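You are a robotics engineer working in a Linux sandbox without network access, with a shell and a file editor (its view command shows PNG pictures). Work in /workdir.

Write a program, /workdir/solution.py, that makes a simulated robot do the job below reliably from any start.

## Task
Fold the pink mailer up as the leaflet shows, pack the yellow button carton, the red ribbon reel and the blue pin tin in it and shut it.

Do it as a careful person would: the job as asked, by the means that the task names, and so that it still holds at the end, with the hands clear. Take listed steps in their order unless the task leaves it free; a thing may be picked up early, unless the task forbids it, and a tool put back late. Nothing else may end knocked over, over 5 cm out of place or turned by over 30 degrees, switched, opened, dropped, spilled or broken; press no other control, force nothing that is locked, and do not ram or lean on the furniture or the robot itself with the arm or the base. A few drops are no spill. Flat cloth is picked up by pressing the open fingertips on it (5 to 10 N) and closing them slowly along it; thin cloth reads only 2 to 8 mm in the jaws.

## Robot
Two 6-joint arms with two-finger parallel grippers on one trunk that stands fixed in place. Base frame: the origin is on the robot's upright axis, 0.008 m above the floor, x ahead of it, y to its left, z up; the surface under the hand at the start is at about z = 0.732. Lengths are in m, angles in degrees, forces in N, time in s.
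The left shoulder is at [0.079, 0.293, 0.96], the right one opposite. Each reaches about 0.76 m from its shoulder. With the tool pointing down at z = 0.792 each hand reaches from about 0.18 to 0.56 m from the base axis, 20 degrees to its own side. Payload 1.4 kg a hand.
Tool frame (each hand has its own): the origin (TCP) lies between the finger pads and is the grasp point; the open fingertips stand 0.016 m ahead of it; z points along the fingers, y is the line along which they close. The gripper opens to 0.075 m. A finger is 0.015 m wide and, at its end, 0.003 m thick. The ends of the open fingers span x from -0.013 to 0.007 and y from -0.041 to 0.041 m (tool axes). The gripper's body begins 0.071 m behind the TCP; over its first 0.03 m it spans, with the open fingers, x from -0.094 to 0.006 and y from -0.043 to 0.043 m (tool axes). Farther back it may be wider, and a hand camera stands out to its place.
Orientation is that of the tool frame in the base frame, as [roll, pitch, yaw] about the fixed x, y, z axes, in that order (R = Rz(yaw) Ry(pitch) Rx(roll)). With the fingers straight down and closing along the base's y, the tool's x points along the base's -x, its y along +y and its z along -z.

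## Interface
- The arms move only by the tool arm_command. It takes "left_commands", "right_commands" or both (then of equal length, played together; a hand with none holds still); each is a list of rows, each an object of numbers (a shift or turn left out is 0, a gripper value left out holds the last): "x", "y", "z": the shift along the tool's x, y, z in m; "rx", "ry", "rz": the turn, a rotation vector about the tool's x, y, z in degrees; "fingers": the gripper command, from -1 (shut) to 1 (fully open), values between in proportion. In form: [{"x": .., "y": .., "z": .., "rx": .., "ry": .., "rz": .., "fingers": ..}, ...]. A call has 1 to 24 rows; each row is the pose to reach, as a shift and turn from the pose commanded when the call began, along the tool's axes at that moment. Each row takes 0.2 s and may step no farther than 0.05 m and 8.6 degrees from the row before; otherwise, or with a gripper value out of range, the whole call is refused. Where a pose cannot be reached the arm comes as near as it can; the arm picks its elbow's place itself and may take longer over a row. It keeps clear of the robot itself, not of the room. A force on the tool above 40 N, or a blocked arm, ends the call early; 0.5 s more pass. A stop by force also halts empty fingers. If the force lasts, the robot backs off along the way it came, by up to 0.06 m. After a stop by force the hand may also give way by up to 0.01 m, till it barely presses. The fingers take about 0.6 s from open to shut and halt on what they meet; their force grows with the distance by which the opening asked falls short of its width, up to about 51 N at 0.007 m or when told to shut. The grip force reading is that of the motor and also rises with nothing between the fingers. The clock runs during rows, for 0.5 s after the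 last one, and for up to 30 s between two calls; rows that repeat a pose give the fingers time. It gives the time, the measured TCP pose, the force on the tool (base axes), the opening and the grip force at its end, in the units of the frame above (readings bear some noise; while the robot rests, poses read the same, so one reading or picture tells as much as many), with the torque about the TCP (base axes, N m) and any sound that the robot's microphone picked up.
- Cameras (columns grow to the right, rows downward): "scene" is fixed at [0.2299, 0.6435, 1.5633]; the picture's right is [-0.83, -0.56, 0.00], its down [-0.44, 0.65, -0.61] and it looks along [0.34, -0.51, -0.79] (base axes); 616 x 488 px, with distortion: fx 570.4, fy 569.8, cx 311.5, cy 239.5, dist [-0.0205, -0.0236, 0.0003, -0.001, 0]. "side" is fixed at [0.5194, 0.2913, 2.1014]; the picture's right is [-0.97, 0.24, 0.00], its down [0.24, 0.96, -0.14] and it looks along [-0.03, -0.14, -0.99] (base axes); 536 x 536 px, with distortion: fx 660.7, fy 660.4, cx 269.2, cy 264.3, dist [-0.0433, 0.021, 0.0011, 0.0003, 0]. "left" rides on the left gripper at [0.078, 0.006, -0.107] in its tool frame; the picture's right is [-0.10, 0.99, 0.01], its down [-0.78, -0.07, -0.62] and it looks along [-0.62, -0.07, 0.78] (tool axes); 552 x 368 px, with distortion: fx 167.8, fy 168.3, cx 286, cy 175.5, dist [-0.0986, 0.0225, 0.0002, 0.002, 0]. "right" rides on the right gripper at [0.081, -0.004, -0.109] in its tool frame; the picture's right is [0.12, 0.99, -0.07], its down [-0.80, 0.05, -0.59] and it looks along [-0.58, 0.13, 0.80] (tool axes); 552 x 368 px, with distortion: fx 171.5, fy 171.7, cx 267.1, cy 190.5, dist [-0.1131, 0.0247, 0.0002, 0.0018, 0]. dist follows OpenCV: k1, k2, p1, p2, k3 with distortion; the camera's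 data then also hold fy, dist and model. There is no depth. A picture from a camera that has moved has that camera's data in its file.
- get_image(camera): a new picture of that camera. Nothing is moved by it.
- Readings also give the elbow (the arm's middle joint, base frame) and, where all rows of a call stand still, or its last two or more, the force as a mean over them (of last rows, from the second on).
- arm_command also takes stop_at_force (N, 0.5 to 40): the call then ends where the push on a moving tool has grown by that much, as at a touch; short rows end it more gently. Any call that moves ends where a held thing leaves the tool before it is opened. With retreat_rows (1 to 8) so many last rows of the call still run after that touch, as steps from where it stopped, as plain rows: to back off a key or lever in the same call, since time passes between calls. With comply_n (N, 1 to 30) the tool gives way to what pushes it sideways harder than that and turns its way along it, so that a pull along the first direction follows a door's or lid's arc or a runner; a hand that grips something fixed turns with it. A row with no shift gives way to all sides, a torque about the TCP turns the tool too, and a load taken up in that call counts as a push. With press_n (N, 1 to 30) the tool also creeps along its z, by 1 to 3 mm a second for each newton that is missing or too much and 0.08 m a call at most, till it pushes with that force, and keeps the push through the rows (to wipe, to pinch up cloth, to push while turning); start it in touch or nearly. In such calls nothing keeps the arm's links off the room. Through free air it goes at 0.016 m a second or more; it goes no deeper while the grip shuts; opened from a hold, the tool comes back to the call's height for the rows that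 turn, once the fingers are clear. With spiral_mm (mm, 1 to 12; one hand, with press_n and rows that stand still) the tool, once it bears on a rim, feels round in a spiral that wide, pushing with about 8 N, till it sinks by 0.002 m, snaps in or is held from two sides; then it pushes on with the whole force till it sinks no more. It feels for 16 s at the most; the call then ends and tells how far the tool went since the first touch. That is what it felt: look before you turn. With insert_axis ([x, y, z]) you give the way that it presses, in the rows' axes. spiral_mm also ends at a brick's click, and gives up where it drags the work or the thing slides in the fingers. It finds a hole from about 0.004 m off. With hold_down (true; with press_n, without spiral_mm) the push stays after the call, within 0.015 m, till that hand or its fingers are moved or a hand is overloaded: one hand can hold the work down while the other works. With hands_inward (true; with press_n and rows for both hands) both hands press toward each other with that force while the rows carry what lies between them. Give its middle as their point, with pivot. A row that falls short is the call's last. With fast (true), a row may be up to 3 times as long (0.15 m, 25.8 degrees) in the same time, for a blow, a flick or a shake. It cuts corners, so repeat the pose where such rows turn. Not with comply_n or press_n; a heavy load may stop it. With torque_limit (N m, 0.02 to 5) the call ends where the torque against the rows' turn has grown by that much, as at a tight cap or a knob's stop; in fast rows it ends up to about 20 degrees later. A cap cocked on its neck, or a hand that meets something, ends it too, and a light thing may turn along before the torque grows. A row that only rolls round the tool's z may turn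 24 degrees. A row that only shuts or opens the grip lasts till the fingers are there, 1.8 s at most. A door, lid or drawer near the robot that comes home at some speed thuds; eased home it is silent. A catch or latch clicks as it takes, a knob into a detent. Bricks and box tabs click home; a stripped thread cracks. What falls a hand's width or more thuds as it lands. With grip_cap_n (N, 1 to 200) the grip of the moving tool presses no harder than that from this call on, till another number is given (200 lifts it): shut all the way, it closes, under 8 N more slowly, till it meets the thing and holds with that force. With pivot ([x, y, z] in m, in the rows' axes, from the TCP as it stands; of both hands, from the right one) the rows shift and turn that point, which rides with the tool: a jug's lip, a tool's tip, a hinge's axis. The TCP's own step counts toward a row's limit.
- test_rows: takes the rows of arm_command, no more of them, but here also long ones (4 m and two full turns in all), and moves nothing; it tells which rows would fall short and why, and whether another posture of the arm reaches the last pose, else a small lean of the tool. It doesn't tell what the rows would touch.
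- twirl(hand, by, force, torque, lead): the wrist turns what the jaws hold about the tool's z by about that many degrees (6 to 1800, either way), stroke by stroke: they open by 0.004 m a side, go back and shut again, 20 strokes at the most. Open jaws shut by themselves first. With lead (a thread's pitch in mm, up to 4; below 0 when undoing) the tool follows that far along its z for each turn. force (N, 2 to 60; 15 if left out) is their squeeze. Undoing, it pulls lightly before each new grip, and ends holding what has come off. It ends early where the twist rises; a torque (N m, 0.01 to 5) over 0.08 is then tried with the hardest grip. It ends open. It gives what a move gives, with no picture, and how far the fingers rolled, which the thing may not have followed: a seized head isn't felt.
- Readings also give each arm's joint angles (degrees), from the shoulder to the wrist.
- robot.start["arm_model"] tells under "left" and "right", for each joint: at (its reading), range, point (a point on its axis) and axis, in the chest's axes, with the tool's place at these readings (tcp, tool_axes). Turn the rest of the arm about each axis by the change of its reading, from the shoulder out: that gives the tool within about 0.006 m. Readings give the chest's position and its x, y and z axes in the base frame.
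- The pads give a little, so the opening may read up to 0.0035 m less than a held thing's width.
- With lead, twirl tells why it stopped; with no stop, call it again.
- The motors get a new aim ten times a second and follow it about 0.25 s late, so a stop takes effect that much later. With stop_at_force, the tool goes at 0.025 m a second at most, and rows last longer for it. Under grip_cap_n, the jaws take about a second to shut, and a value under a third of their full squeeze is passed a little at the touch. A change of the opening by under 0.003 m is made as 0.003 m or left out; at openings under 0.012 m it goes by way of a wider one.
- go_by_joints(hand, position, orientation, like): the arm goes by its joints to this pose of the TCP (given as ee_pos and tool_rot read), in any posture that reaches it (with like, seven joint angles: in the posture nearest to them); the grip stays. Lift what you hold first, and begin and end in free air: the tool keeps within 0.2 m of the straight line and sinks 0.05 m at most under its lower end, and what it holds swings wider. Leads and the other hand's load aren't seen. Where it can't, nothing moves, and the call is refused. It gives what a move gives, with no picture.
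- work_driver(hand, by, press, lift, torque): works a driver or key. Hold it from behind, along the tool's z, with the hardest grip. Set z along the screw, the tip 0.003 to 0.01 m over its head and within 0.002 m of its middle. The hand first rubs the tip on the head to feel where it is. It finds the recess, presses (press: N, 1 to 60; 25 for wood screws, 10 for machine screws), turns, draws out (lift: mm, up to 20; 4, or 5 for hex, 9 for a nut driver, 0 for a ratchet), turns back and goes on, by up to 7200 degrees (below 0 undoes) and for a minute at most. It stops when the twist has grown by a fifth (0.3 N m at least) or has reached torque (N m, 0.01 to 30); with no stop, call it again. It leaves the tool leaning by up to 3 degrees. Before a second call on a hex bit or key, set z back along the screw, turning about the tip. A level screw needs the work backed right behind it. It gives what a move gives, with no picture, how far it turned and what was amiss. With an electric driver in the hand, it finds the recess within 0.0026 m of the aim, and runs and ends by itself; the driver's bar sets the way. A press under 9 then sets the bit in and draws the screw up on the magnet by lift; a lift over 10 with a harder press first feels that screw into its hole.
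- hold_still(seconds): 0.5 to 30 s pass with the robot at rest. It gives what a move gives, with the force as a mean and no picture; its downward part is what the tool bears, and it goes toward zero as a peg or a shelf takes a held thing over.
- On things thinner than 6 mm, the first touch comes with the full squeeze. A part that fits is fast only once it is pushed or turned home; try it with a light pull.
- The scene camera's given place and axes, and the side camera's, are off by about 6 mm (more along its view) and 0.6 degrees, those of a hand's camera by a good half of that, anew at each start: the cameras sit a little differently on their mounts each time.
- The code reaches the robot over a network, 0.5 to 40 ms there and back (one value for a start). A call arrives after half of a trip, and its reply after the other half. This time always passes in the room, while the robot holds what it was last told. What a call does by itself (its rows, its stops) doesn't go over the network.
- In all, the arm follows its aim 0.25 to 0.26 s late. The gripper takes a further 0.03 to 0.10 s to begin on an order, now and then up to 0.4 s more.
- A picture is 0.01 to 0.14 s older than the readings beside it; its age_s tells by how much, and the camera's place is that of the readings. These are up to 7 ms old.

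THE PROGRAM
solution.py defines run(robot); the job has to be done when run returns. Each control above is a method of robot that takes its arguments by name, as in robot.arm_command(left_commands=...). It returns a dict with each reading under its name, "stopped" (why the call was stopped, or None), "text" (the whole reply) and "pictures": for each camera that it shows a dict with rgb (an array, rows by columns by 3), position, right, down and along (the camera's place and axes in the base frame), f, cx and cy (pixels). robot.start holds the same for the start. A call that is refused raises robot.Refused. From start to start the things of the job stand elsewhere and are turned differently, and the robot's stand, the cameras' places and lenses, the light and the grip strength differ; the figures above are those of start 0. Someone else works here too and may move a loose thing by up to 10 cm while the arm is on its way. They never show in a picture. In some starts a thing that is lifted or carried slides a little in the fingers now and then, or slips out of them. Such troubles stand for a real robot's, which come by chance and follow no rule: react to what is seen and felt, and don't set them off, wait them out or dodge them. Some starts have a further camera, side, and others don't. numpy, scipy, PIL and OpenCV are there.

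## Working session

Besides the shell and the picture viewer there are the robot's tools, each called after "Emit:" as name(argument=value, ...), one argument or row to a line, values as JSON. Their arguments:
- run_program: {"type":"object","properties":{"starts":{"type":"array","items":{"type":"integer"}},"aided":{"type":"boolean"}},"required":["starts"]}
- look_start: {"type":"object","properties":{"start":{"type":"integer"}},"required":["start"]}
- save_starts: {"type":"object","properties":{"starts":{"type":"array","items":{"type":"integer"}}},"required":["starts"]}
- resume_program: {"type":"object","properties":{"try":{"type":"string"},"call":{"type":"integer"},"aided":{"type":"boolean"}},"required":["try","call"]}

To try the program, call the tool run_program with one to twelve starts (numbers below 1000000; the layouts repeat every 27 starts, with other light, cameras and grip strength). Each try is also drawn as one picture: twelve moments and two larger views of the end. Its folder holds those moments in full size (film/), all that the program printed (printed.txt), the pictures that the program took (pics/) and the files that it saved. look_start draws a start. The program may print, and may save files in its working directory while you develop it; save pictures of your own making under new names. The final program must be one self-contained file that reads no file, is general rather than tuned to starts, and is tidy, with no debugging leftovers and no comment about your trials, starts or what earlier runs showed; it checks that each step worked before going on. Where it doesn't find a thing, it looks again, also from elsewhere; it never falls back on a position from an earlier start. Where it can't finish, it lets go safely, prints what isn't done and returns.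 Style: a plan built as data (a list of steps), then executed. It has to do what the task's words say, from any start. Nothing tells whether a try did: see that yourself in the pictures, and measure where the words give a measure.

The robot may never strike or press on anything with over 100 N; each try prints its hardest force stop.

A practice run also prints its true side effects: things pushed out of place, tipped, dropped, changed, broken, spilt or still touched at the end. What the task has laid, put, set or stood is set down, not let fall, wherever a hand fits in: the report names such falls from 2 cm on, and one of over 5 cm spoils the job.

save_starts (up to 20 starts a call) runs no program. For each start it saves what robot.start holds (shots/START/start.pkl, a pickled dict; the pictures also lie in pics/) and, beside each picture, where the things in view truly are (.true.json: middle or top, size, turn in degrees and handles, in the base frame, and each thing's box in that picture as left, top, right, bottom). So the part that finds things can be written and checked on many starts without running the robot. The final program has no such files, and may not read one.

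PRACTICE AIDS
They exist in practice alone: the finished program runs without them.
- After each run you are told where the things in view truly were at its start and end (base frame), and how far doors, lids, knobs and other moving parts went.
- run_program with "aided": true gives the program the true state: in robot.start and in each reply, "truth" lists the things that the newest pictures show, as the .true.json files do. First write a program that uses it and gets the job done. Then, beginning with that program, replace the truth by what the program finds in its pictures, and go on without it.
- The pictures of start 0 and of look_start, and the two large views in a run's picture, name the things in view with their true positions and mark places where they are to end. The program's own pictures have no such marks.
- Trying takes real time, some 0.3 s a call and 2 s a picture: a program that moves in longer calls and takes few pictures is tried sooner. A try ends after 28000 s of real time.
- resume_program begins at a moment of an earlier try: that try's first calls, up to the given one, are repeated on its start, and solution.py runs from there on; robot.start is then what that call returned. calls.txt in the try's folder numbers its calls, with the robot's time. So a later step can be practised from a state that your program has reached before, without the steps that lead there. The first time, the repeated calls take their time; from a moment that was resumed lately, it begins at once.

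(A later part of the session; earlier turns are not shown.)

```bash
cd /workdir && cat src/e_hand.py src/f_job.py
```

```text
from d_vision import *


# ---------------------------------------------------------------- moving a hand

ROW_TIME = .2
ROW_KEYS = ('x', 'y', 'z', 'rx', 'ry', 'rz', 'fingers')
TRUNK = np.array([(x, y, 832, 20) for x in (110, 150) for y in range(-400, 401, 25)])


def leaning(yaw, pitch, lean):
    """Tool axes. At yaw 0 the jaws close along v and the camera is toward the robot; at yaw -90
    it is outward. Pitch tips the wrist toward the robot, lean tips it outward."""
    return rot(Y, -pitch) @ rot(X, -lean) @ rot(Z, yaw) @ np.diag([-1, 1, -1])


@dataclass(eq=False)
class Way:
    """A pose of the fingertips, their gap, and the force (N) and torque (N m) to exert there."""
    place: tuple
    axes: np.ndarray
    gap: float = 0
    force: tuple = (0, 0, 0)
    torque: tuple = (0, 0, 0)

    def but(self, shift=0, **changes):
        return replace(self, place=np.add(self.place, shift), **changes)

    def back(self, distance):
        """Drawn back along the fingers, exerting nothing."""
        return Way(self.place - distance * self.axes[:, 2], self.axes, self.gap)

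    def turned(self, by, about):
        return replace(self, place=about + rotation(by) @ (self.place - about), axes=rotation(by) @ self.axes)


def one_finger(place, axes, gap, toward, force=0 * Z, torque=0 * Z):
    """The pose with one fingertip at the place and the other on the given side of it."""
    half = np.sign(axes[:, 1] @ toward) * axes[:, 1] * gap / 2
    return Way(place + half, axes, gap, force, cross(force, half) / 1000 + torque)


PARK = Way((0, 190, 130), leaning(0, 20, 20))


class Hand(Arm):
    """Drives a soft arm: the joints are sent past their aim by as much as they will lag."""

    def __init__(self, job, side):
        super().__init__(job.robot.start, side)
        self.job, self.side, self.sign = job, side, 1 if side == 'left' else -1
        self.mirror = np.diag([1, self.sign, 1])
        self.sent, self.in_step = tool_pose(job.robot.start, side), True
        self.goal, self.readings, self.gap, self.width = self.home, self.home, 75, 75
        self.running, self.load, self.bias = np.zeros((3, 6))
        self.holding = None

    @property
    def other(self):
        return self.job.hands[OTHER[self.side]]

    @property
    def angles(self):
        return self.readings + self.errors['play'] * self.running

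    @property
    def frame(self):
        return rot(Z, self.job.frame.yaw) @ self.mirror

    def in_room(self, way):
        return self.job.frame.origin + self.frame @ way.place, self.frame @ way.axes @ self.mirror

    def from_room(self, tip, axes, gap=0):
        return Way((tip - self.job.frame.origin) @ self.frame, self.frame.T @ axes @ self.mirror, gap)

    def here(self):
        return self.from_room(*self.true(self.goal)[:2], self.gap)

    def posture(self, way):
        """The joint angles that come nearest to a pose, and by how much they miss it."""
        tip, axes = self.in_room(way)
        starts = (np.r_[self.home[:5], roll] for roll in (0, -90, 90))
        return min((self.solve(tip, axes, start) for start in starts), key=lambda found: found[1])

    def rows(self, track):
        """The command for a track of (joint angles, gap, further angles that bear the load)."""
        start, start_axes = self.sent
        rows = []
        for (goal, self.gap, self.load), (coming, _, _) in zip(track, track[1:] + track[-1:]):
            self.running, self.goal = np.clip(self.running + (goal - self.goal) / .15, -1, 1), goal
            haste = (coming - goal) * (0, 0, 0, .8, .6, .6)
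            aim = goal + self.load + self.lead(goal, self.running) + haste
            tip, axes, _, _ = self.chain(np.clip(aim, *self.limits + [[.5], [-.5]]))
            self.sent = tip - TIP * axes[:, 2], axes
            row = np.r_[(self.sent[0] - start) @ start_axes / 1000, turn(start_axes.T @ axes),
                        np.clip(self.gap / 37.5 - 1, -1, 1)]
            rows.append(dict(zip(ROW_KEYS, row.tolist())))
        return rows

    def reach(self, tip, axes, angles):
        angles, miss = self.solve(tip, axes, angles)
        if miss > 10:
            raise Trouble(f'the {self.side} hand cannot reach that far')
        return angles

    def bearing(self, way, angles):
        """How far the joints must be sent past their aim to exert a pose's force and torque."""
        tip, _, pivots, spindles = self.true(angles)
        moments = cross(tip - pivots, self.frame @ way.force) / 1000 + self.sign * self.frame @ way.torque
        return dot(moments, spindles) / STIFFNESS + self.bias

    def track(self, ways, speed=50, spin=35, keep=False):
        """Straight lines through the poses. keep: the bias that was learnt goes on."""
        self.bias = self.bias * keep
        (tip, axes, _, _), angles, gap, load = self.true(self.goal), self.goal, self.gap, self.load
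        track = []
        for way in ways:
            end, end_axes = self.in_room(way)
            swing = turn(end_axes @ axes.T)
            time = max(norm(end - tip) / speed, norm(swing) / spin, abs(way.gap - gap) / 100,
                       norm(self.bearing(way, angles) - load) / 45)
            shares = np.linspace(0, 1, int(time / ROW_TIME) + 2)[1:]
            path = [angles := self.reach(tip + s * (end - tip), rotation(s * swing) @ axes, angles)
                    for s in shares]
            end_load = self.bearing(way, angles)
            track += [(step, gap + s * (way.gap - gap), load + s * (end_load - load))
                      for step, s in zip(path, shares)]
            tip, axes, gap, load = end, end_axes, way.gap, end_load
        return track

    def go(self, *ways, grip=None, **how):
        self.job.play({self: self.track(ways, **how)}, grip)

    def swing(self, way):
        """Through free air to a pose, curving round the mailer, the other arm and the trunk."""
        (tip, axes), start = self.in_room(way), self.true(self.goal)[0]
        change = self.reach(tip, axes, self.posture(way)[0]) - self.goal
        rods = self.other.rods(self.other.angles, self.other.width)
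        balls = np.vstack([TRUNK, self.job.mailer.balls()] + [
            np.c_[rods[:, :3] * s + rods[:, 3:6] * (1 - s), rods[:, 6]] for s in np.linspace(0, 1, 6)])

        def path(bulge, shares):
            for s in shares:
                angles = self.goal + s * change
                place = start + s * (tip - start) + np.sin(np.pi * s) * self.frame @ bulge
                yield self.solve(place, self.true(angles)[1], angles)[0]

        def risk(bulge):
            return norm(bulge) + sum(max(0, 25 - clearance(self.rods(angles, way.gap), balls)) ** 2
                                     for angles in path(bulge, np.arange(.1, 1, .115)))

        bulge = 0 * Z if risk(0 * Z) < 50 else min(product((0, -50), (0, 60), (0, 60)), key=risk)
        count = max(*abs(change) / (6, 6, 6, 7, 7, 9), norm(tip - start) / 35) + norm(bulge) / 25 + 3
        shares = (1 - np.cos(np.linspace(0, np.pi, int(count))[1:])) / 2
        self.bias = 0 * self.bias
        self.job.play({self: [(angles, self.gap + s * (way.gap - self.gap), (1 - s) * self.load)
                              for angles, s in zip(path(bulge, shares), shares)]})

    def creep(self, way):
        """Comes to a pose with every joint running one way, and takes out the lag on the way."""
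        end = self.reach(*self.in_room(way), self.goal)
        change, run_up = end - self.goal, np.array([.4, .4, .4, .8, .8, .8])
        far = end - np.sign(change) * np.maximum(abs(change), 2.5 * run_up)
        near = end - np.sign(change) * np.maximum(.35 * abs(change), run_up)
        path = np.r_[np.linspace(self.goal, far, 3)[1:], np.linspace(far, near, 6)[1:]]
        self.job.play({self: [(angles, way.gap, 0 * end) for angles in path]})
        self.bias = np.clip(self.goal - self.angles, -2 * run_up, 2 * run_up)
        self.job.play({self: [(near + s * (end - near), way.gap, s * self.bias) for s in (.25, .5, .75, 1)]})

    def follow(self, ways, limit=12, within=5, grip=None):
        """Goes from pose to pose against a load, leaning in by as much as the fingertips lag."""
        for way in ways:
            for _ in range(4):
                self.go(way, speed=60, keep=True, grip=grip)
                lag, (tip, _, pivots, spindles) = self.goal - self.angles, self.true(self.angles)
                give = np.hstack([cross(spindles, tip - pivots), 50 * spindles]) / 1000 / STIFFNESS[:, None]
                if norm(np.linalg.lstsq(give, self.load + lag, rcond=.02)[0][:3]) > limit:
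                    raise Trouble(f'the {self.side} hand is caught on something')
                self.bias = self.bias + .6 * lag
                if norm(self.true(self.goal)[0] - tip) < within:
                    break
                self.running = np.clip(self.running + lag / .3, -1, 1)

    def press(self, way, force):
        self.go(way, *(way.but(force=-share * force * Z) for share in (.3, .65, 1)))
        self.running = 0 * self.running
        self.job.play({self: [(self.goal, self.gap, self.load)]})

    def park(self):
        if norm(self.here().place - PARK.place) > 15:
            self.swing(PARK)
        if not self.in_step:
            self.job.take(self.job.robot.go_by_joints(
                hand=self.side, position=(self.sent[0] / 1000).tolist(),
                orientation=Rotation.from_matrix(self.sent[1]).as_euler('xyz', degrees=True).tolist()))
            self.in_step = True

    def let_go(self):
        """Stops pushing, opens the jaws if they hold something, backs off and parks."""
        here = self.here()
        free = here.but(gap=min(self.width + 30, 75) if self.width > self.gap + 1 else self.gap)
        self.holding = None
        with suppress(Trouble):
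            self.go(here, here, free, free.back(95), speed=100)
        self.park()
from e_hand import *


# ---------------------------------------------------------------- the robot and what it knows

class Job:
    """Both hands, the cameras, and the mailer as it was last seen."""

    def __init__(self, robot):
        self.robot = robot
        self.hands = {side: Hand(self, side) for side in HANDS}
        self.poses = {name: pose_of(picture) for name, picture in robot.start['pictures'].items()}
        self.casts = dict.fromkeys(self.poses, 0)
        self.mailer = self.frame = self.table = None
        self.loose = set()      # the creases that are broken in and free to swing
        self.clicks = 0

    def take(self, reply):
        for side, hand in self.hands.items():
            hand.readings = np.array(reply[f'{side}_joint angles'])[JOINTS]
            hand.width = 1000 * reply[f'{side}_grip_width']
        self.clicks += str(reply.get('heard')).count('click')
        return reply

    def wait(self, seconds):
        self.take(self.robot.hold_still(seconds=seconds))

    def command(self, tracks, grip):
        before = {hand: dict(vars(hand)) for hand in tracks}
        rows = {f'{hand.side}_commands': hand.rows(track) for hand, track in tracks.items()}
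        try:
            return self.take(self.robot.arm_command(**rows, fast=True, **{'grip_cap_n': grip} if grip else {}))
        except self.robot.Refused as refusal:
            for hand, state in before.items():
                vars(hand).update(state)
            raise Trouble(str(refusal)) from refusal

    def play(self, tracks, grip=None):
        """Runs the hands' tracks together."""
        count, done = max(map(len, tracks.values())), 0
        tracks = {hand: track + track[-1:] * (count - len(track)) for hand, track in tracks.items()}
        while done < count:
            reply = self.command({hand: track[done:done + 24] for hand, track in tracks.items()}, grip)
            stopped = reply['stopped'] or next((key for key in reply if 'out of reach' in key), None)
            if not stopped:
                done += 24
                continue
            for side, hand in self.hands.items():
                hand.sent, hand.in_step = tool_pose(reply, side), False
                tracks.setdefault(hand, [(hand.goal, hand.gap, hand.load)] * count)
            if 'left the tool' not in stopped:
                for hand in tracks:
                    hand.goal, (hand.load, hand.bias) = hand.angles, np.zeros((2, 6))
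                raise Trouble(stopped)
            done += int(stopped.split()[3]) - 1

    def view(self, name, slack=None):
        picture = self.robot.get_image(camera=name)['pictures'][name]
        rods = np.vstack([hand.rods(hand.angles, hand.width)[2 * (side == name):]
                          for side, hand in self.hands.items()])
        if name in self.hands:
            pose, usual = self.hands[name].camera(self.hands[name].angles), (.4, 1.2)
        else:
            pose, usual = self.poses[name], (.02, .3)
        return View(picture, pose, slack or usual, rods, self.casts[name])

    def expect(self, folds):
        self.mailer = self.mailer.folded(folds)
        self.loose |= set(folds)

    def look(self, *scans):
        """Finds the mailer anew. Each scan names folds that are in doubt, with the angles to try."""
        views = [self.view(name) for name in self.poses]
        slack = np.r_[10, 10, 5, [4 * (name in self.loose) for name in self.mailer.folds]]

        def recognise(mailer):
            mailer, quality, _ = fit(mailer, views, slack, (16, 10, 6, 4, 2))
            for scan in scans:
                mailer, quality, _ = fit(scan_folds(mailer, views, scan), views, slack, (10, 6, 4, 2))
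            return mailer, quality

        found = recognise(self.mailer)
        if found[1] < .6:
            found = max(found, recognise(scan_place(self.mailer, views, 120, 36)), key=lambda f: f[1])
        if found[1] < .35:
            raise Trouble('the mailer is not in sight')
        self.mailer = self.frame = found[0]
        return views

    def check(self, margin=12):
        """Looks once more just before a touch, in case the mailer has been moved."""
        before = self.frame
        self.look()
        if norm(self.frame.origin - before.origin) + 2 * abs(self.frame.yaw - before.yaw) > margin:
            raise Trouble('the mailer has been moved')
```

```bash
cd /workdir && cat src/h_walls.py
```

```text
from g_survey import *


# ---------------------------------------------------------------- holding the mailer

ON_BASE = Way((30, 15, 1), leaning(0, 0, 35))
ON_FLAP = Way((0, 128, 1), leaning(0, 10, 38))
ON_BACK = Way((100, 50, 1), leaning(-90, 10, 38))
CLAMP = Way((-59, 35, 24), leaning(-90, 0, 43))


def hold(hand, way):
    """Holds the mailer down with the fingertips, or by its front wall; with None, lets go of it."""
    if hand.holding is way:
        return
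    if hand.holding:
        hand.let_go()
        hand.job.look()
    if way in (ON_BASE, ON_FLAP, ON_BACK):
        hand.swing(way.back(70))
        hand.job.check()
        hand.go(way.back(15), speed=120)
        hand.press(way, 20)
    elif way:
        around = way.but((-6, 0, 0), gap=50)
        hand.swing(around.back(95))
        hand.job.check()
        hand.go(around, speed=80)
        hand.go(way.but(gap=12), way, grip=25)
        if not 1 < hand.width < 8:
            raise Trouble('the front wall is not between the fingers')
        hand.press(way, 12)
        hand.job.expect({'front': 90})
    if way:
        hand.holding = way
        hand.job.look()


def make_room(hand, needs):
    """The other hand moves the mailer by its front wall to where the next stage goes best."""
    job = hand.job
    job.mailer = job.frame = job.table.best_spot(job.mailer, needs)
    hand.other.go(CLAMP.but(Z), speed=40, spin=15)
    job.look()


# ---------------------------------------------------------------- front wall, back wall and ears

SETTING_TIME = 5    # a crease takes its set while it is held overfolded


def lift_front(hand):
    """One finger stands inside the front crease while the other hooks the flat wall's edge up."""
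    def at(height, tilt=-4.5, gap=75, push=0, twist=0):
        axes = rot(Y, tilt) @ leaning(-90, 0, 8)
        return one_finger(np.array([-52, v, height]), axes, gap, -X, -push * Z, twist * Y)

    v = -50 if hand.job.frame.origin[1] > 150 else 50
    hand.swing(at(48))
    hand.job.check()
    hand.go(at(22))
    hand.creep(at(1))
    hand.running = 0 * hand.running
    hand.go(*(at(0, push=24 * share, twist=-.45 * share) for share in (.2, .55, 1)), keep=True)
    hand.go(at(0, gap=66, push=24, twist=-.45).but(gap=54), keep=True, grip=15)
    hand.go(*(at(1 + tilt / 25, tilt, 66 - tilt / 15, 24 - tilt / 8, .3).but(gap=54)
              for tilt in (8, 18, 28, 38)), keep=True, speed=200, spin=50)
    if hand.width > 56:
        hand.job.wait(2)
    hand.go(at(2, 22, 62, 10).but(gap=54), at(2, 22, 75, 3), at(25, 22), at(60, 0), speed=60)
    hand.job.expect({'front': 0})
    hand.job.look({'front': range(0, 40, 2)})


def fold_front(hand):
    """Gets a finger under the front wall's lifted edge and sweeps the wall well past upright."""
    def at(u, w, gap=68, force=0 * Z):
        return one_finger(np.array([u, 25, w]), leaning(-90, 20, 30), gap, X, force)

    def on_wall(radius, angle, inward=0, push=0, deep=0):
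        u, _, w = -59 * X + rot(Y, angle) @ (-radius, 0, -1) + deep * np.array([.34, 0, -.94])
        return at(u, w, 40, rot(Y, angle) @ (inward, 0, push))

    hand.swing(at(-130, 50))
    hand.go(at(-130, 20), at(-128, 4))
    hand.follow([on_wall(62, angle, 2, 2.5, 13) for angle in range(22, 71, 12)]
                + [on_wall(48, angle, 0, 4) for angle in range(85, 131, 15)])
    hand.follow([on_wall(48, 142, 0, 5)], within=2.5)
    hand.job.wait(SETTING_TIME)
    hand.go(*(on_wall(48, angle) for angle in (130, 110, 90)), at(-75, 46), at(-80, 90), speed=70)
    hand.park()
    hand.job.expect({'front': 82})
    hand.job.look({'front': range(0, 110, 5)})


def lift_back(hand):
    """Pins the back wall while the other hand raises the base, so that the crease takes a set."""
    def raised(angle, pull=0):
        return CLAMP.turned(angle / 4 * Y, -59 * X).but(118 * (X - rot(Y, angle) @ X), force=pull * rot(Y, angle) @ Z)

    clamp = hand.other
    clamp.go(CLAMP, raised(hand.job.mailer.folds['back']), grip=45)
    hold(hand, ON_BACK)
    clamp.go(*(raised(angle, 1.5) for angle in range(10, 71, 10)), speed=70)
    hand.job.wait(SETTING_TIME)
    clamp.go(*(raised(angle) for angle in (58, 47, 36)), speed=70)
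    hand.let_go()
    clamp.go(*(raised(angle) for angle in (22, 10)))
    clamp.press(CLAMP, 12)
    hand.job.expect({'back': 33, 'lid': 0})
    hand.job.look({'back': range(0, 60, 2)})


def behind_lid(angle, radius, v=58, push=0, above=0):
    """A fingertip behind the back wall or the lid, while these stand at the given angle."""
    place = 59 * X + rot(Y, -angle) @ (radius, v, above + interp(angle, (20, 90), (-25, -3)))
    return Way(place, leaning(0, interp(angle, (20, 100), (25, 0)), 42), 0, push * rot(Y, -angle) @ Z)


def fold_back(hand):
    """Raises the back wall by the lid, and overfolds it from near its crease."""
    hand.job.look({'back': range(12, 90, 2)})
    now = hand.job.mailer.folds['back'] - 3
    hand.swing(behind_lid(now, 196, 98, above=70))
    hand.go(behind_lid(now, 196, 98), behind_lid(now, 196),
            *(behind_lid(angle, 206 - angle / 3, push=1.2) for angle in range(30, 91, 10) if angle > now),
            speed=80)
    hand.go(behind_lid(102, 165, 58, 1.5), behind_lid(115, 120, 58, 2), behind_lid(122, 80, 50, 3), speed=60)
    hand.go(behind_lid(130, 56, 30, 3))
    hand.follow([behind_lid(142, 55, 30, 5.5)], limit=18, within=4)
    hand.job.wait(6 * SETTING_TIME)
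    hand.go(behind_lid(128, 55, 30), behind_lid(118, 90, 50), behind_lid(108, 150), behind_lid(95, 175),
            behind_lid(76, 175), behind_lid(70, 190, 190), speed=80)
    hand.park()
    hand.job.expect({'back': 84, 'lid': 0, 'left back ear': -10, 'right back ear': 0})
    hand.job.look({'back': range(10, 100, 2)})


def fold_ear(hand, wall):
    """Sweeps an ear inward round its upright crease."""
    rear = 1 if wall == 'back' else -1

    def at(angle, push=0):
        swung = rot(Z, rear * angle)
        place = (61 * rear, 90, interp(angle, (0, 90), (14, 18))) + swung @ (3.5 * rear, 42, 0)
        pitch = interp(angle, (0, 70, 150), (-8, 4, 22) if wall == 'back' else (12, 4, -1))
        return Way(place, leaning(interp(angle, (0, 120), (55, 70)), pitch, 30), 0, -push * rear * swung @ X)

    behind = at(0).but((3 + 26 * rear) * X)
    hand.swing(Way((0, 170, 80), leaning(50, 10, 24)))
    hand.go(Way((70 * rear, 166, 62), leaning(45, 0, 26)), behind.but((0, 16, 36)), behind, speed=90)
    hand.follow([at(angle, 1.1) for angle in range(0, 101, 20)], limit=9)
    hand.follow([at(angle, 1) for angle in (120, 138, 150)], limit=9, within=3)
    hand.job.wait(SETTING_TIME)
    hand.go(*(at(angle) for angle in (135, 115, 95, 80)), at(80).but((-5, 60, 40)), speed=70)
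    hand.park()
    hand.job.expect({f'{hand.side} {wall} ear': 88})
    hand.job.look({wall: range(60, 93, 3)}, {f'{hand.side} {wall} ear': range(0, 111, 6)})


# ---------------------------------------------------------------- the side walls

def straighten_back(hand):
    """A back wall that leans lifts its ears into the roll's way; a push on the lid sets it upright."""
    now = hand.job.mailer.folds['back'] - 7
    hand.swing(behind_lid(now, 195, 170))
    hand.go(behind_lid(now, 195), behind_lid(85, 195, push=.5), behind_lid(98, 195, push=.5),
            behind_lid(98, 195, push=.5), behind_lid(76, 195), behind_lid(76, 195, 170), speed=70)
    hand.park()
    hand.job.expect({'back': 84})
    hand.job.look()


def under_flap(outer, bend, push=0):
    """A finger behind the inner wall, with the outer wall raised and the inner one bent so far."""
    def toward(angle):
        return rot(X, angle) @ Y

    inner = outer + bend
    ridge = (-12, 93.3, 0) + 63.1 * toward(outer) + 6.6 * toward(outer + bend / 2)
    axes = leaning(0, 24, interp(inner, (60, 130, 200, 250), (40, 25, 15, 0)))
    at_edge = ridge + 60 * toward(inner) + 22 * axes[:, 2] * (0, 1, 1) - 9 * toward(140)
    on_face = ridge + 40 * toward(inner) - interp(inner, (150, 220), (4.5, 1.5)) * toward(inner + 90)
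    place = np.maximum(at_edge + ramp(inner, 50, 80) * (on_face - at_edge), (-99, 0, 3))
    gap = interp(inner, (110, 170), (0, 72)) if inner < 190 else 95 - place[1] + interp(inner, (190, 230), (14, 0))
    return one_finger(place, axes, gap, Y, push * toward(inner + 90))


def raise_flat_side(hand):
    """The other hand tips the mailer sideways, so that a finger gets under the flap."""
    low = under_flap(10, 8)
    hand.swing(low.but((0, 30, 50)))
    hand.other.go(CLAMP.turned(-8 * X, 100 * Y), speed=30, spin=10)
    hand.go(low.but((0, 28, 8)), low)
    hand.other.go(CLAMP, speed=30, spin=10)
    hand.other.press(CLAMP, 12)
    stages = (16, 16), (24, 24), (35, 30), (50, 34), (65, 36), (80, 40), (90, 48), (90, 65), (90, 80), (90, 95)
    hand.follow([under_flap(*stage, 1.5) for stage in stages], grip=45)


def raise_curled_side(hand, now):
    """A flap that has been rolled and has sprung back is raised by its outer wall."""
    def at(angle, push=0):
        lean, gap = (interp(angle, (50, 90), span) for span in ((42, 17), (72, 52)))
        place = (-12, 93.3, 0) + rot(X, angle) @ (0, 55, -3)
        return one_finger(place, leaning(0, 24, lean), gap, -Y, push * rot(X, angle) @ Z)

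    hand.swing(at(now - 14).but((0, 30, 55)))
    hand.go(at(now - 14).but((0, 20, 5)), at(now - 14))
    hand.follow([at(angle, 2) for angle in np.linspace(now, 90, 5)], grip=45)


def roll_side(hand):
    """Raises a side wall, rolls its inner half over the ears and works the tabs into their slots."""
    job, (outer, top, inner) = hand.job, (f'{hand.side} {part}' for part in ('outer', 'top', 'inner'))

    def pinch(lean=0, twist=0, push=0, gap=0):
        return Way((-9, 89.4 - .27 * lean, 32), leaning(0, 24, lean), gap, -push * Z, twist * X)

    def rolled(lean, share=1):
        return pinch(-min(lean, 16), share * interp(lean, (0, 4, 24), (.6, 1.2, 2.4)), share * 12)

    if job.mailer.folds[f'{hand.other.side} outer'] < 70:
        straighten_back(hand)
    if job.mailer.folds[outer] < 20:
        raise_flat_side(hand)
    else:
        raise_curled_side(hand, job.mailer.folds[outer])
    job.clicks = 0
    hand.follow([under_flap(90, bend, 1.5) for bend in (110, 125, 140, 152)])
    hand.go(pinch(), pinch(), pinch(), grip=35)
    for rock in 8, 12, 15:
        hand.go(pinch(0, 0, 4), pinch())
        if hand.width > 11.5:
            hand.go(pinch(rock, -rock / 10), pinch(rock, -rock / 10))
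            hand.go(pinch())
        for lean in range(0, 19, 3):
            hand.go(rolled(lean), spin=10)
            if job.clicks > 1:
                break
        if job.clicks > 1:
            break
    hand.go(rolled(lean + 3), rolled(lean + 6), spin=10)
    job.wait(SETTING_TIME)
    for share in .65, .35, .1:
        hand.go(rolled(lean + 3, share), grip=35 * share)
    free = rolled(lean + 3, 0).but(gap=36)
    hand.go(free, pinch(gap=36), pinch(gap=36).but(60 * Z), speed=80, grip=35)
    hand.park()
    job.expect({outer: 90, top: 80, inner: 100})
    job.look({outer: (0, 25, 50, 90), top: (0, 50, 80), inner: (0, 55, 100)})


def lock_side(hand):
    """Presses on a side wall's ridge, so that its tabs are right home."""
    ridge = Way((-10, 87, 67), leaning(55, 18, 7))
    hand.swing(ridge.but(18 * Z))
    hand.creep(ridge)
    for push in (12, 22, 30):
        hand.go(ridge.but(-2 * Z, force=-push * Z), keep=True)
    hand.go(ridge.but(force=-15 * Z), ridge, ridge.but(40 * Z))
    hand.park()
    hand.job.look()
```

```bash
cd /workdir && cat src/g_survey.py src/i_packing.py
```

```text
from f_job import *


# ---------------------------------------------------------------- getting to know the place

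FIRST_GUESS = Mailer(np.array([400., 130., 740.]), 0)

# Poses like those of the work, from which a hand's camera sights the blank: u, v, w, yaw, pitch, lean.
SIGHTS = [(0, 130, 190, 0, 0, 0), (-10, 90, 110, 0, 25, 0), (0, 140, 95, 0, 20, 38),
          (-50, 120, 100, 55, 10, 30), (60, 110, 100, 60, -5, 30), (20, 80, 130, 70, 25, 50),
          (90, 40, 150, 0, 25, 40), (30, 20, 100, 0, 0, 35), (-30, 20, 130, -90, -15, 25),
          (-50, 40, 100, -90, 0, 8), (60, 90, 100, -90, 5, 0), (50, 100, 110, -70, 45, 0),
          (40, 60, 170, -90, 50, 50), (0, 0, 120, -90, 10, 55), (-60, 30, 95, -90, 20, 35),
          (-20, 150, 130, -45, 10, 10)]
FAR_SIGHTS = {'left': [],
              'right': [(150, 260, 120, -30, 35, 0), (60, 330, 100, 50, 20, 0), (0, 300, 130, 0, 10, 0)]}


def find_blank(job):
    """Finds the flat blank. From here on it is the measure of the room, and of the colours."""
    views = [job.view(name, (4, 10) if name in HANDS else (.6, 8)) for name in job.poses]
    guess = scan_place(FIRST_GUESS, views, 180, 66)
    mailer, quality, _ = fit(guess, views, np.r_[30, 30, 10, np.zeros(16)], (40, 30, 20, 12, 8, 4, 2))
    if quality < .5:
        job.frame = FIRST_GUESS
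        raise Trouble('the blank is not in sight')
    job.mailer = job.frame = mailer
    points = mailer.place(BLANK.panel_at(BLANK.inside), BLANK.inside)
    for name, view in zip(job.poses, views):
        colour, plain = view.colours(points)
        if plain.sum() > 15:
            job.casts[name] = .7 * (np.median(colour[plain], axis=0) - (.25, .08, 0)) * (1, 1, 0)


def sight(job, name, slack):
    """A view with its camera's pose taken from the blank, and how firm that is; None if in doubt."""
    view = job.view(name, slack)
    _, quality, firm = fit(job.mailer, [view], np.zeros(19), (40, 28, 18, 10, 6, 4, 2, 2))
    return view, firm if quality > .6 else None


def calibrate(job):
    """Learns where the hands and all cameras truly are, and where the table is free."""
    find_blank(job)
    blank, views = job.mailer, []
    job.frame = Mailer(np.clip(blank.origin, (370, 60, 0), (410, 120, np.inf)), 0)
    for hand in reversed(job.hands.values()):
        hand.swing(PARK.but((0, 50, 60)))
    for side, hand in job.hands.items():
        sights, poses = [], SIGHTS + FAR_SIGHTS[side]
        for pose in poses:
            hand.swing(Way(pose[:3], leaning(*pose[3:]), 75))
            view, firm = sight(job, side, (4, 20))
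            if firm is not None:
                doubt = np.linalg.inv(firm + .01 * np.eye(6)) + np.diag(np.repeat([.18, .7], 3) ** 2)
                weights = np.linalg.cholesky(np.linalg.inv(doubt)).T
                sights.append((hand.readings, hand.running, view.axes, view.eye, weights))
                views.append(view)
                hand.calibrate(sights)
        if len(sights) < len(poses) / 2 or hand.calibrate(sights) > 2:
            raise Trouble(f'what the {side} camera saw does not agree')
        hand.swing(PARK.but((0, 50, 60)))
    for name in job.poses.keys() - HANDS:
        view, firm = sight(job, name, (.8, 12))
        job.poses[name] = view.axes, view.eye
        if firm is None:
            del job.poses[name]
    job.table, job.frame = Table(blank, views), blank
    job.check(4)


class Table:
    """Maps of how far each place is from the table's front edge, and from the things that stand on it."""
    CELL, CORNER, SIZE = 6, np.array([100, -450]), (130, 190)

    def __init__(self, blank, views):
        cells = np.indices(self.SIZE).reshape(2, -1).T * self.CELL + self.CORNER
        points = np.c_[cells, np.full(len(cells), blank.origin[2])]
        under = BLANK.panel_at((points - blank.origin) @ rot(Z, blank.yaw)) < 255
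        colour, plain = map(np.array, zip(*(view.colours(points) for view in views)))
        hue = np.ma.median(np.ma.array(colour[..., :2], mask=np.dstack([~plain] * 2)), axis=0).filled(1)
        usual = np.median(hue[self.grown(under, 4).ravel() & ~under], axis=0)
        bare = (norm(hue - usual, axis=1) < .2) & (hue @ usual > .62 * usual @ usual)
        bare = self.grown(~self.grown(~bare, 1), 1)
        solid = self.grown(~self.grown(self.grown(under, 1) | bare, 1), 2)
        _, parts = cv2.connectedComponents(np.uint8(~solid))
        free = self.grown(parts == self.at(parts, blank.origin), 1)
        hull = cv2.convexHull(cv2.findNonZero(np.uint8(free & bare)))
        top = cv2.fillConvexPoly(np.zeros(self.SIZE, np.uint8), hull, 1)
        x, y = cells.T.reshape(2, *self.SIZE)
        beside = abs(y[0] - blank.origin[1]) < 200
        self.to_edge = x - np.polyval(np.polyfit(y[0, beside], x[top.argmax(0), 0][beside], 1), y)
        self.to_things = self.depth(free | (self.to_edge < 20))

    def grown(self, cells, count):
        return cv2.dilate(np.uint8(cells).reshape(self.SIZE), np.ones((3, 3)), iterations=count) > 0

    def depth(self, cells):
        """How far inside the cells each place is; below 0 outside them."""
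        inside, outside = (cv2.distanceTransform(np.uint8(part), cv2.DIST_L2, 5) for part in (cells, ~cells))
        return self.CELL * (inside - outside - cells + .5)

    def at(self, cells, points):
        index = np.clip((points[..., :2] - self.CORNER) / self.CELL + .5, 0, np.subtract(self.SIZE, 1))
        return cells[tuple(np.moveaxis(index.astype(int), -1, 0))]

    def best_spot(self, mailer, needs):
        """Where the mailer stands on the table, clear of all else, and meets the needs best."""
        shape = replace(mailer, origin=0 * Z, yaw=0).balls()[:, :3]
        base, shape = shape[(abs(shape) < (125, 95, 3)).all(1)], shape[shape[:, 2] < 80]
        room = np.array(needs.room)

        def gaps(chart, points, spot):
            return self.at(chart, points @ rot(Z, spot[2]).T + spot)

        def cost(spot):
            x, y, yaw = spot
            halfway = np.add(spot, (*mailer.origin[:2], mailer.yaw)) / 2
            clear = gaps(self.to_things, shape, spot).min()
            lacks = np.r_[(20 - clear) / 4, 6 - clear, (6 - gaps(self.to_things, shape, halfway).min()) / 2,
                          (4 - gaps(self.to_edge, base, spot).min()) / 2, (needs.least_x - x) / 2,
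                          (room[:, 2] - gaps(self.to_things, room, spot)) / 6]
            return norm(np.r_[(x - 385) / 10, (y - needs.y) / 30, (yaw - y / 25) / 3, np.maximum(lacks, 0)])

        x, y, yaw = min(product(range(350, 471, 6), range(0, 281, 7), range(-12, 28, 3)), key=cost)
        return replace(mailer, origin=np.array([x, y, mailer.origin[2]]), yaw=yaw)


@dataclass
class Needs:
    """What a stage of the work asks of the mailer's place: the least x, the best y, and circles
    (u, v, radius) that the hands need free."""
    least_x: float
    y: float
    room: list


FOR_FRONT_WALL = Needs(382, 90, [(0, 160, 60)])
FOR_BACK_WALL = Needs(350, 90, [(-59, 200, 60), (100, -205, 25)])
FOR_EARS = Needs(370, 90, [(245, 180, 65), (-35, 230, 72), (85, 230, 72)])
FOR_SIDE_WALL = {'right': Needs(376, 100, [(-12, -235, 40), (-59, 200, 70)]),
                 'left': Needs(376, 130, [(-90, 310, 65), (20, 310, 65), (-59, -170, 30)])}
FOR_LID = Needs(376, 20, [(-45, -80, 65), (45, -80, 65), (0, 200, 80)])


def reaching(hand, place):
    """Shut fingertips at a place in the mailer's frame, leaning as that distance asks."""
    tip = hand.job.frame.origin + hand.frame @ place
    x, y, _ = tip - hand.pivots[0]
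    pitch = interp(np.hypot(x, y), (180, 380, 670), (-18, 10, 44))
    return hand.from_room(tip, rot(Z, np.degrees(np.arctan2(y, x))) @ leaning(0, pitch, 0))


def slide_blank(job):
    """Slides the blank to the best spot with a fingertip on each side flap."""
    blank, spot, hands = job.mailer, job.table.best_spot(job.mailer, FOR_FRONT_WALL), job.hands.values()

    def apart(a, b):
        return norm(a.origin - b.origin) + 2.4 * abs(a.yaw - b.yaw)

    def both(height, push=0):
        job.play({hand: hand.track([reaching(hand, (0, 135, height)).but(force=-push * Z)]) for hand in hands})

    if apart(blank, spot) < 25:
        return
    for hand in hands:
        hand.swing(reaching(hand, (0, 135, 35)))
    job.check()
    both(0)
    both(0, 7)
    ways = {hand: [] for hand in hands}
    for share in np.linspace(0, 1, int(apart(blank, spot) / 20) + 2):
        job.frame = Mailer(blank.origin + share * (spot.origin - blank.origin),
                           blank.yaw + share * (spot.yaw - blank.yaw))
        for hand in hands:
            ways[hand].append(hand.in_room(reaching(hand, (0, 135, 0))))
    for hand in hands:
        path = [hand.from_room(*pose) for pose in ways[hand]]
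        ways[hand] = [b.but(force=2.8 * unit(b.place - a.place) - 7 * Z) for a, b in zip(path, path[1:])]
    job.play({hand: hand.track(ways[hand], speed=35) for hand in hands})
    both(0)
    both(40)
    job.mailer = spot
    job.look()
    if apart(job.mailer, spot) > 25:
        return 'the blank did not slide all the way'
from h_walls import *


# ---------------------------------------------------------------- the things to pack

THICKNESS, BOARD = 16, 9
LOOK_IN = Way((-15, -45, 110), leaning(-90, 8, 0))


@dataclass(eq=False)
class Thing:
    """tint: how much a colour is its own. berth: u, v, and the hand's pitch and lean there."""
    name: str
    size: tuple
    tint: callable
    berth: tuple

    @property
    def round(self):
        return self.size[0] == self.size[1]


THINGS = [
    Thing('yellow button carton', (75, 49), lambda red, blue: ramp(-blue - 2 * abs(red - .03), .08, .35),
          (2, 52, 34, -10)),
    Thing('red ribbon reel', (46, 46), lambda red, blue: ramp(red + np.minimum(blue, 0), .35, .6),
          (24, -51, 39, 10)),
    Thing('blue pin tin', (46, 46), lambda red, blue: ramp(np.minimum(2.5 * blue, blue - red), .08, .35),
          (-14, -10, 26, 0))]


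@dataclass
class Sighting:
    """How well a thing's outline fits, and where in the room its top is."""
    thing: Thing
    score: float
    top: np.ndarray
    yaw: float

    def balls(self):
        ring = np.array([rot(Z, angle) @ X for angle in range(0, 360, 15)])
        if not self.thing.round:
            ring /= 1.2 * abs(ring).max(1)[:, None]
        ring = ring * (*np.divide(self.thing.size, 2) - 4, 0) @ rot(Z, self.yaw).T
        return np.c_[self.top - 7 * Z + np.r_[ring, ring[::3] / 2], np.full(32, 8)]


def match(mailer, thing, views, middle, cell, count, scales, yaws):
    """Where the thing's outline fits its colour best, on a grid round the middle."""
    def grid(count):
        return cell * np.moveaxis(np.mgrid[-count:count + 1, -count:count + 1, :1][..., 0], 0, -1)

    points, total, weight = (middle + grid(count)).reshape(-1, 3), 0, .03
    for view in views:
        colour, plain = view.colours(points)
        plain &= mailer.first_hit(view.eye, points, 1) < 0
        sharp = plain * (view.picture['f'] / norm(points - view.eye, axis=1)) ** 2
        total, weight = total + sharp * thing.tint(colour[:, 0], colour[:, 1]), weight + sharp
    chart = cv2.morphologyEx((total / weight).reshape(2 * count + 1, -1), cv2.MORPH_CLOSE,
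                             cv2.getStructuringElement(cv2.MORPH_ELLIPSE, (12 // cell | 1,) * 2))
    found = []
    for size, yaw in product(np.outer(scales, thing.size), [0] if thing.round else yaws):
        near = (grid(54 // cell) @ rot(Z, yaw))[..., :2]
        beyond = norm(near, axis=-1) - size[0] / 2 if thing.round else (abs(near) - size / 2).max(-1)
        inside = ramp(beyond, cell / 2, -cell / 2)
        rim, around = inside * (beyond > -10), (1 - inside) * (beyond < 7)
        scores = cv2.filter2D(chart, -1, rim / rim.sum() - around / around.sum(), borderType=cv2.BORDER_CONSTANT)
        found.append(Sighting(thing, scores.max(), points[scores.argmax()], yaw))
    return max(found, key=lambda sighting: sighting.score)


def spot(job, thing, views):
    """Finds a thing on the table, on the board or in the mailer; None if it is not to be seen."""
    found = []
    for height in job.mailer.origin[2] + THICKNESS + np.array([0, BOARD - HALF_CARD]):
        rough = match(job.mailer, thing, views, (470, -70, height), 4, 89, [1], range(0, 180, 15))
        found.append(match(job.mailer, thing, views, rough.top, 1, 60, (.9, .97, 1.04, 1.11),
                           rough.yaw + np.arange(-12, 13, 3)))
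    low, high = found
    on_board = job.table.at(job.table.to_things, high.top) < 0 or high.score > low.score + .03
    best = high if on_board and not job.mailer.holds(low.top) else low
    return best if best.score > .33 else None


def take_stock(job):
    views = job.look()
    return {thing: seen for thing in THINGS if (seen := spot(job, thing, views))}


def seek(hand, thing):
    """Looks for the things, from elsewhere too till this one is seen."""
    for lookout in None, PARK.but((60, 90, 0), gap=75), LOOK_IN, PARK.but((-20, 160, 20)):
        if lookout:
            hand.swing(lookout)
        if thing in (stock := take_stock(hand.job)):
            return stock
    raise Trouble(f'the {thing.name} is not in sight')


def gripping(bottom, heading, pitch, lean, gap):
    """Jaws on both sides of a thing, with the fingers' lowest corner just above what it lies on."""
    axes = rot(Z, heading) @ leaning(0, pitch, lean)
    corner = max(-7 * axes[2, 0], 13 * axes[2, 0]) + 15 * abs(axes[2, 1])
    return Way(bottom + 3 * axes[:, 2] * (1, 1, 0) + (2 + corner) * Z, axes, gap)


def plan_grasp(hand, stock, thing):
    """The best grip that the arm can reach without touching anything else."""
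    job, seen = hand.job, stock[thing]
    bottom = (seen.top - THICKNESS * Z - job.frame.origin) @ hand.frame
    balls = np.vstack([TRUNK + (0, 0, 0, 15), job.mailer.balls()]
                      + [other.balls() for other in stock.values() if other is not seen])
    along = (hand.sign * (seen.yaw - job.frame.yaw)) % 180
    headings, leans = (range(-120, 61, 15), [0]) if thing.round else ((along, along - 180), (0, -8, 8))

    def cost(option):
        heading, pitch, lean = option
        angles, miss = hand.posture(gripping(bottom, *option, 72))
        room = clearance(hand.rods(angles, 72), balls)
        if miss > 1 or room < 0:
            return np.inf
        return (abs(pitch - thing.berth[2] + 2) + 2 * abs(lean) + 4 * max(0, 8 - room)
                + abs(angles[5]) / 10 + 40 * miss)

    options = list(product(headings, range(-10, 47, 8), leans))
    costs = list(map(cost, options))
    best = options[np.argmin(costs)]
    return gripping(bottom, *best, 72) if min(costs) < np.inf else None


def nudge(hand, seen, berth):
    """Drags and turns a thing that cannot be gripped where it lies, with the fingertips on its top."""
    top = (seen.top - hand.job.frame.origin) @ hand.frame
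    if hand.job.mailer.holds(seen.top):
        start, by = Way(top + 3 * Z, leaning(0, 31 + top[0] / 3, -top[1] / 5), 16), 0
        shift = (berth - top) * (1, 1, 0)
    else:
        x, y, _ = outward = seen.top - hand.pivots[0]
        askew = (np.degrees(np.arctan2(y, x)) - seen.yaw + 90) % 180 - 90
        by = 0 if seen.thing.round else hand.sign * np.clip(askew, -36, 36)
        start = reaching(hand, top).but(gap=30).turned(-by / 2 * Z, top)
        shift = unit(outward * (1, 1, 0)) @ hand.frame * np.clip(420 - np.hypot(x, y), -12, 12)
    end = start.turned(by * Z, top).but(shift)
    hand.swing(start.but(70 * Z))
    hand.press(start, 5)
    hand.go(end.but(force=-5 * Z), speed=25, spin=20)
    hand.go(end, end.but(90 * Z))


def pack(hand, thing):
    """Takes a thing from wherever it lies and sets it down on its berth in the mailer."""
    job, (u, v, pitch, lean) = hand.job, thing.berth
    berth = np.array([u, v, 0])

    def settled():
        middle, rim = ((points - job.frame.origin) @ hand.frame
                       for points in (stock[thing].top, stock[thing].balls()[:, :3]))
        under_lid = (rim[:, 0] < -44) | (rim[:, 0] < 15) & (abs(rim[:, 1]) > 74)
        return norm((middle - berth)[:2]) < 14 and not under_lid.any()

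    def carry(*ways):
        hand.go(*ways, speed=90, spin=45)
        if hand.width < width - 12:
            raise Trouble(f'the {thing.name} has slipped out of the fingers')

    stock = seek(hand, thing)
    for _ in range(4):
        if settled():
            hand.park()
            return None
        grasp = plan_grasp(hand, stock, thing)
        if not grasp:
            nudge(hand, stock[thing], berth)
            return f'the {thing.name} had to be moved first'
        if norm(hand.here().place - grasp.place - 85 * Z) < 20:
            break
        hand.swing(grasp.but(85 * Z))
        stock = seek(hand, thing)
    hand.go(grasp.but(85 * Z), grasp.but(24 * Z), speed=90, spin=50)
    hand.creep(grasp)
    hand.go(grasp.but(gap=0), grasp.but(gap=0), keep=True, grip=9)
    width = hand.width
    if not 33 < width < 62:
        raise Trouble(f'the {thing.name} is not between the fingers')
    down = gripping(np.clip(berth, width / 2 - 75, 75 - width / 2), 0, pitch, lean, 0)
    carry(grasp.but(85 * Z, gap=0))
    carry(Way((-20, grasp.place[1], 100), down.axes), down.but((-10, 0, 85)))
    job.look()
    carry(down.but((-10, 0, 85)), down.but(42 * Z))
    hand.creep(down.but(19 * Z))
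    free = down.but(gap=width + 9)
    hand.go(down, down, free, free, keep=True, speed=30)
    hand.go(free.but(30 * Z), free.but((-10, 0, 95), gap=20), speed=80, grip=45)
    hand.swing(LOOK_IN)
    stock = seek(hand, thing)
    hand.park()
    return None if settled() else f'the {thing.name} is not where it belongs'
```

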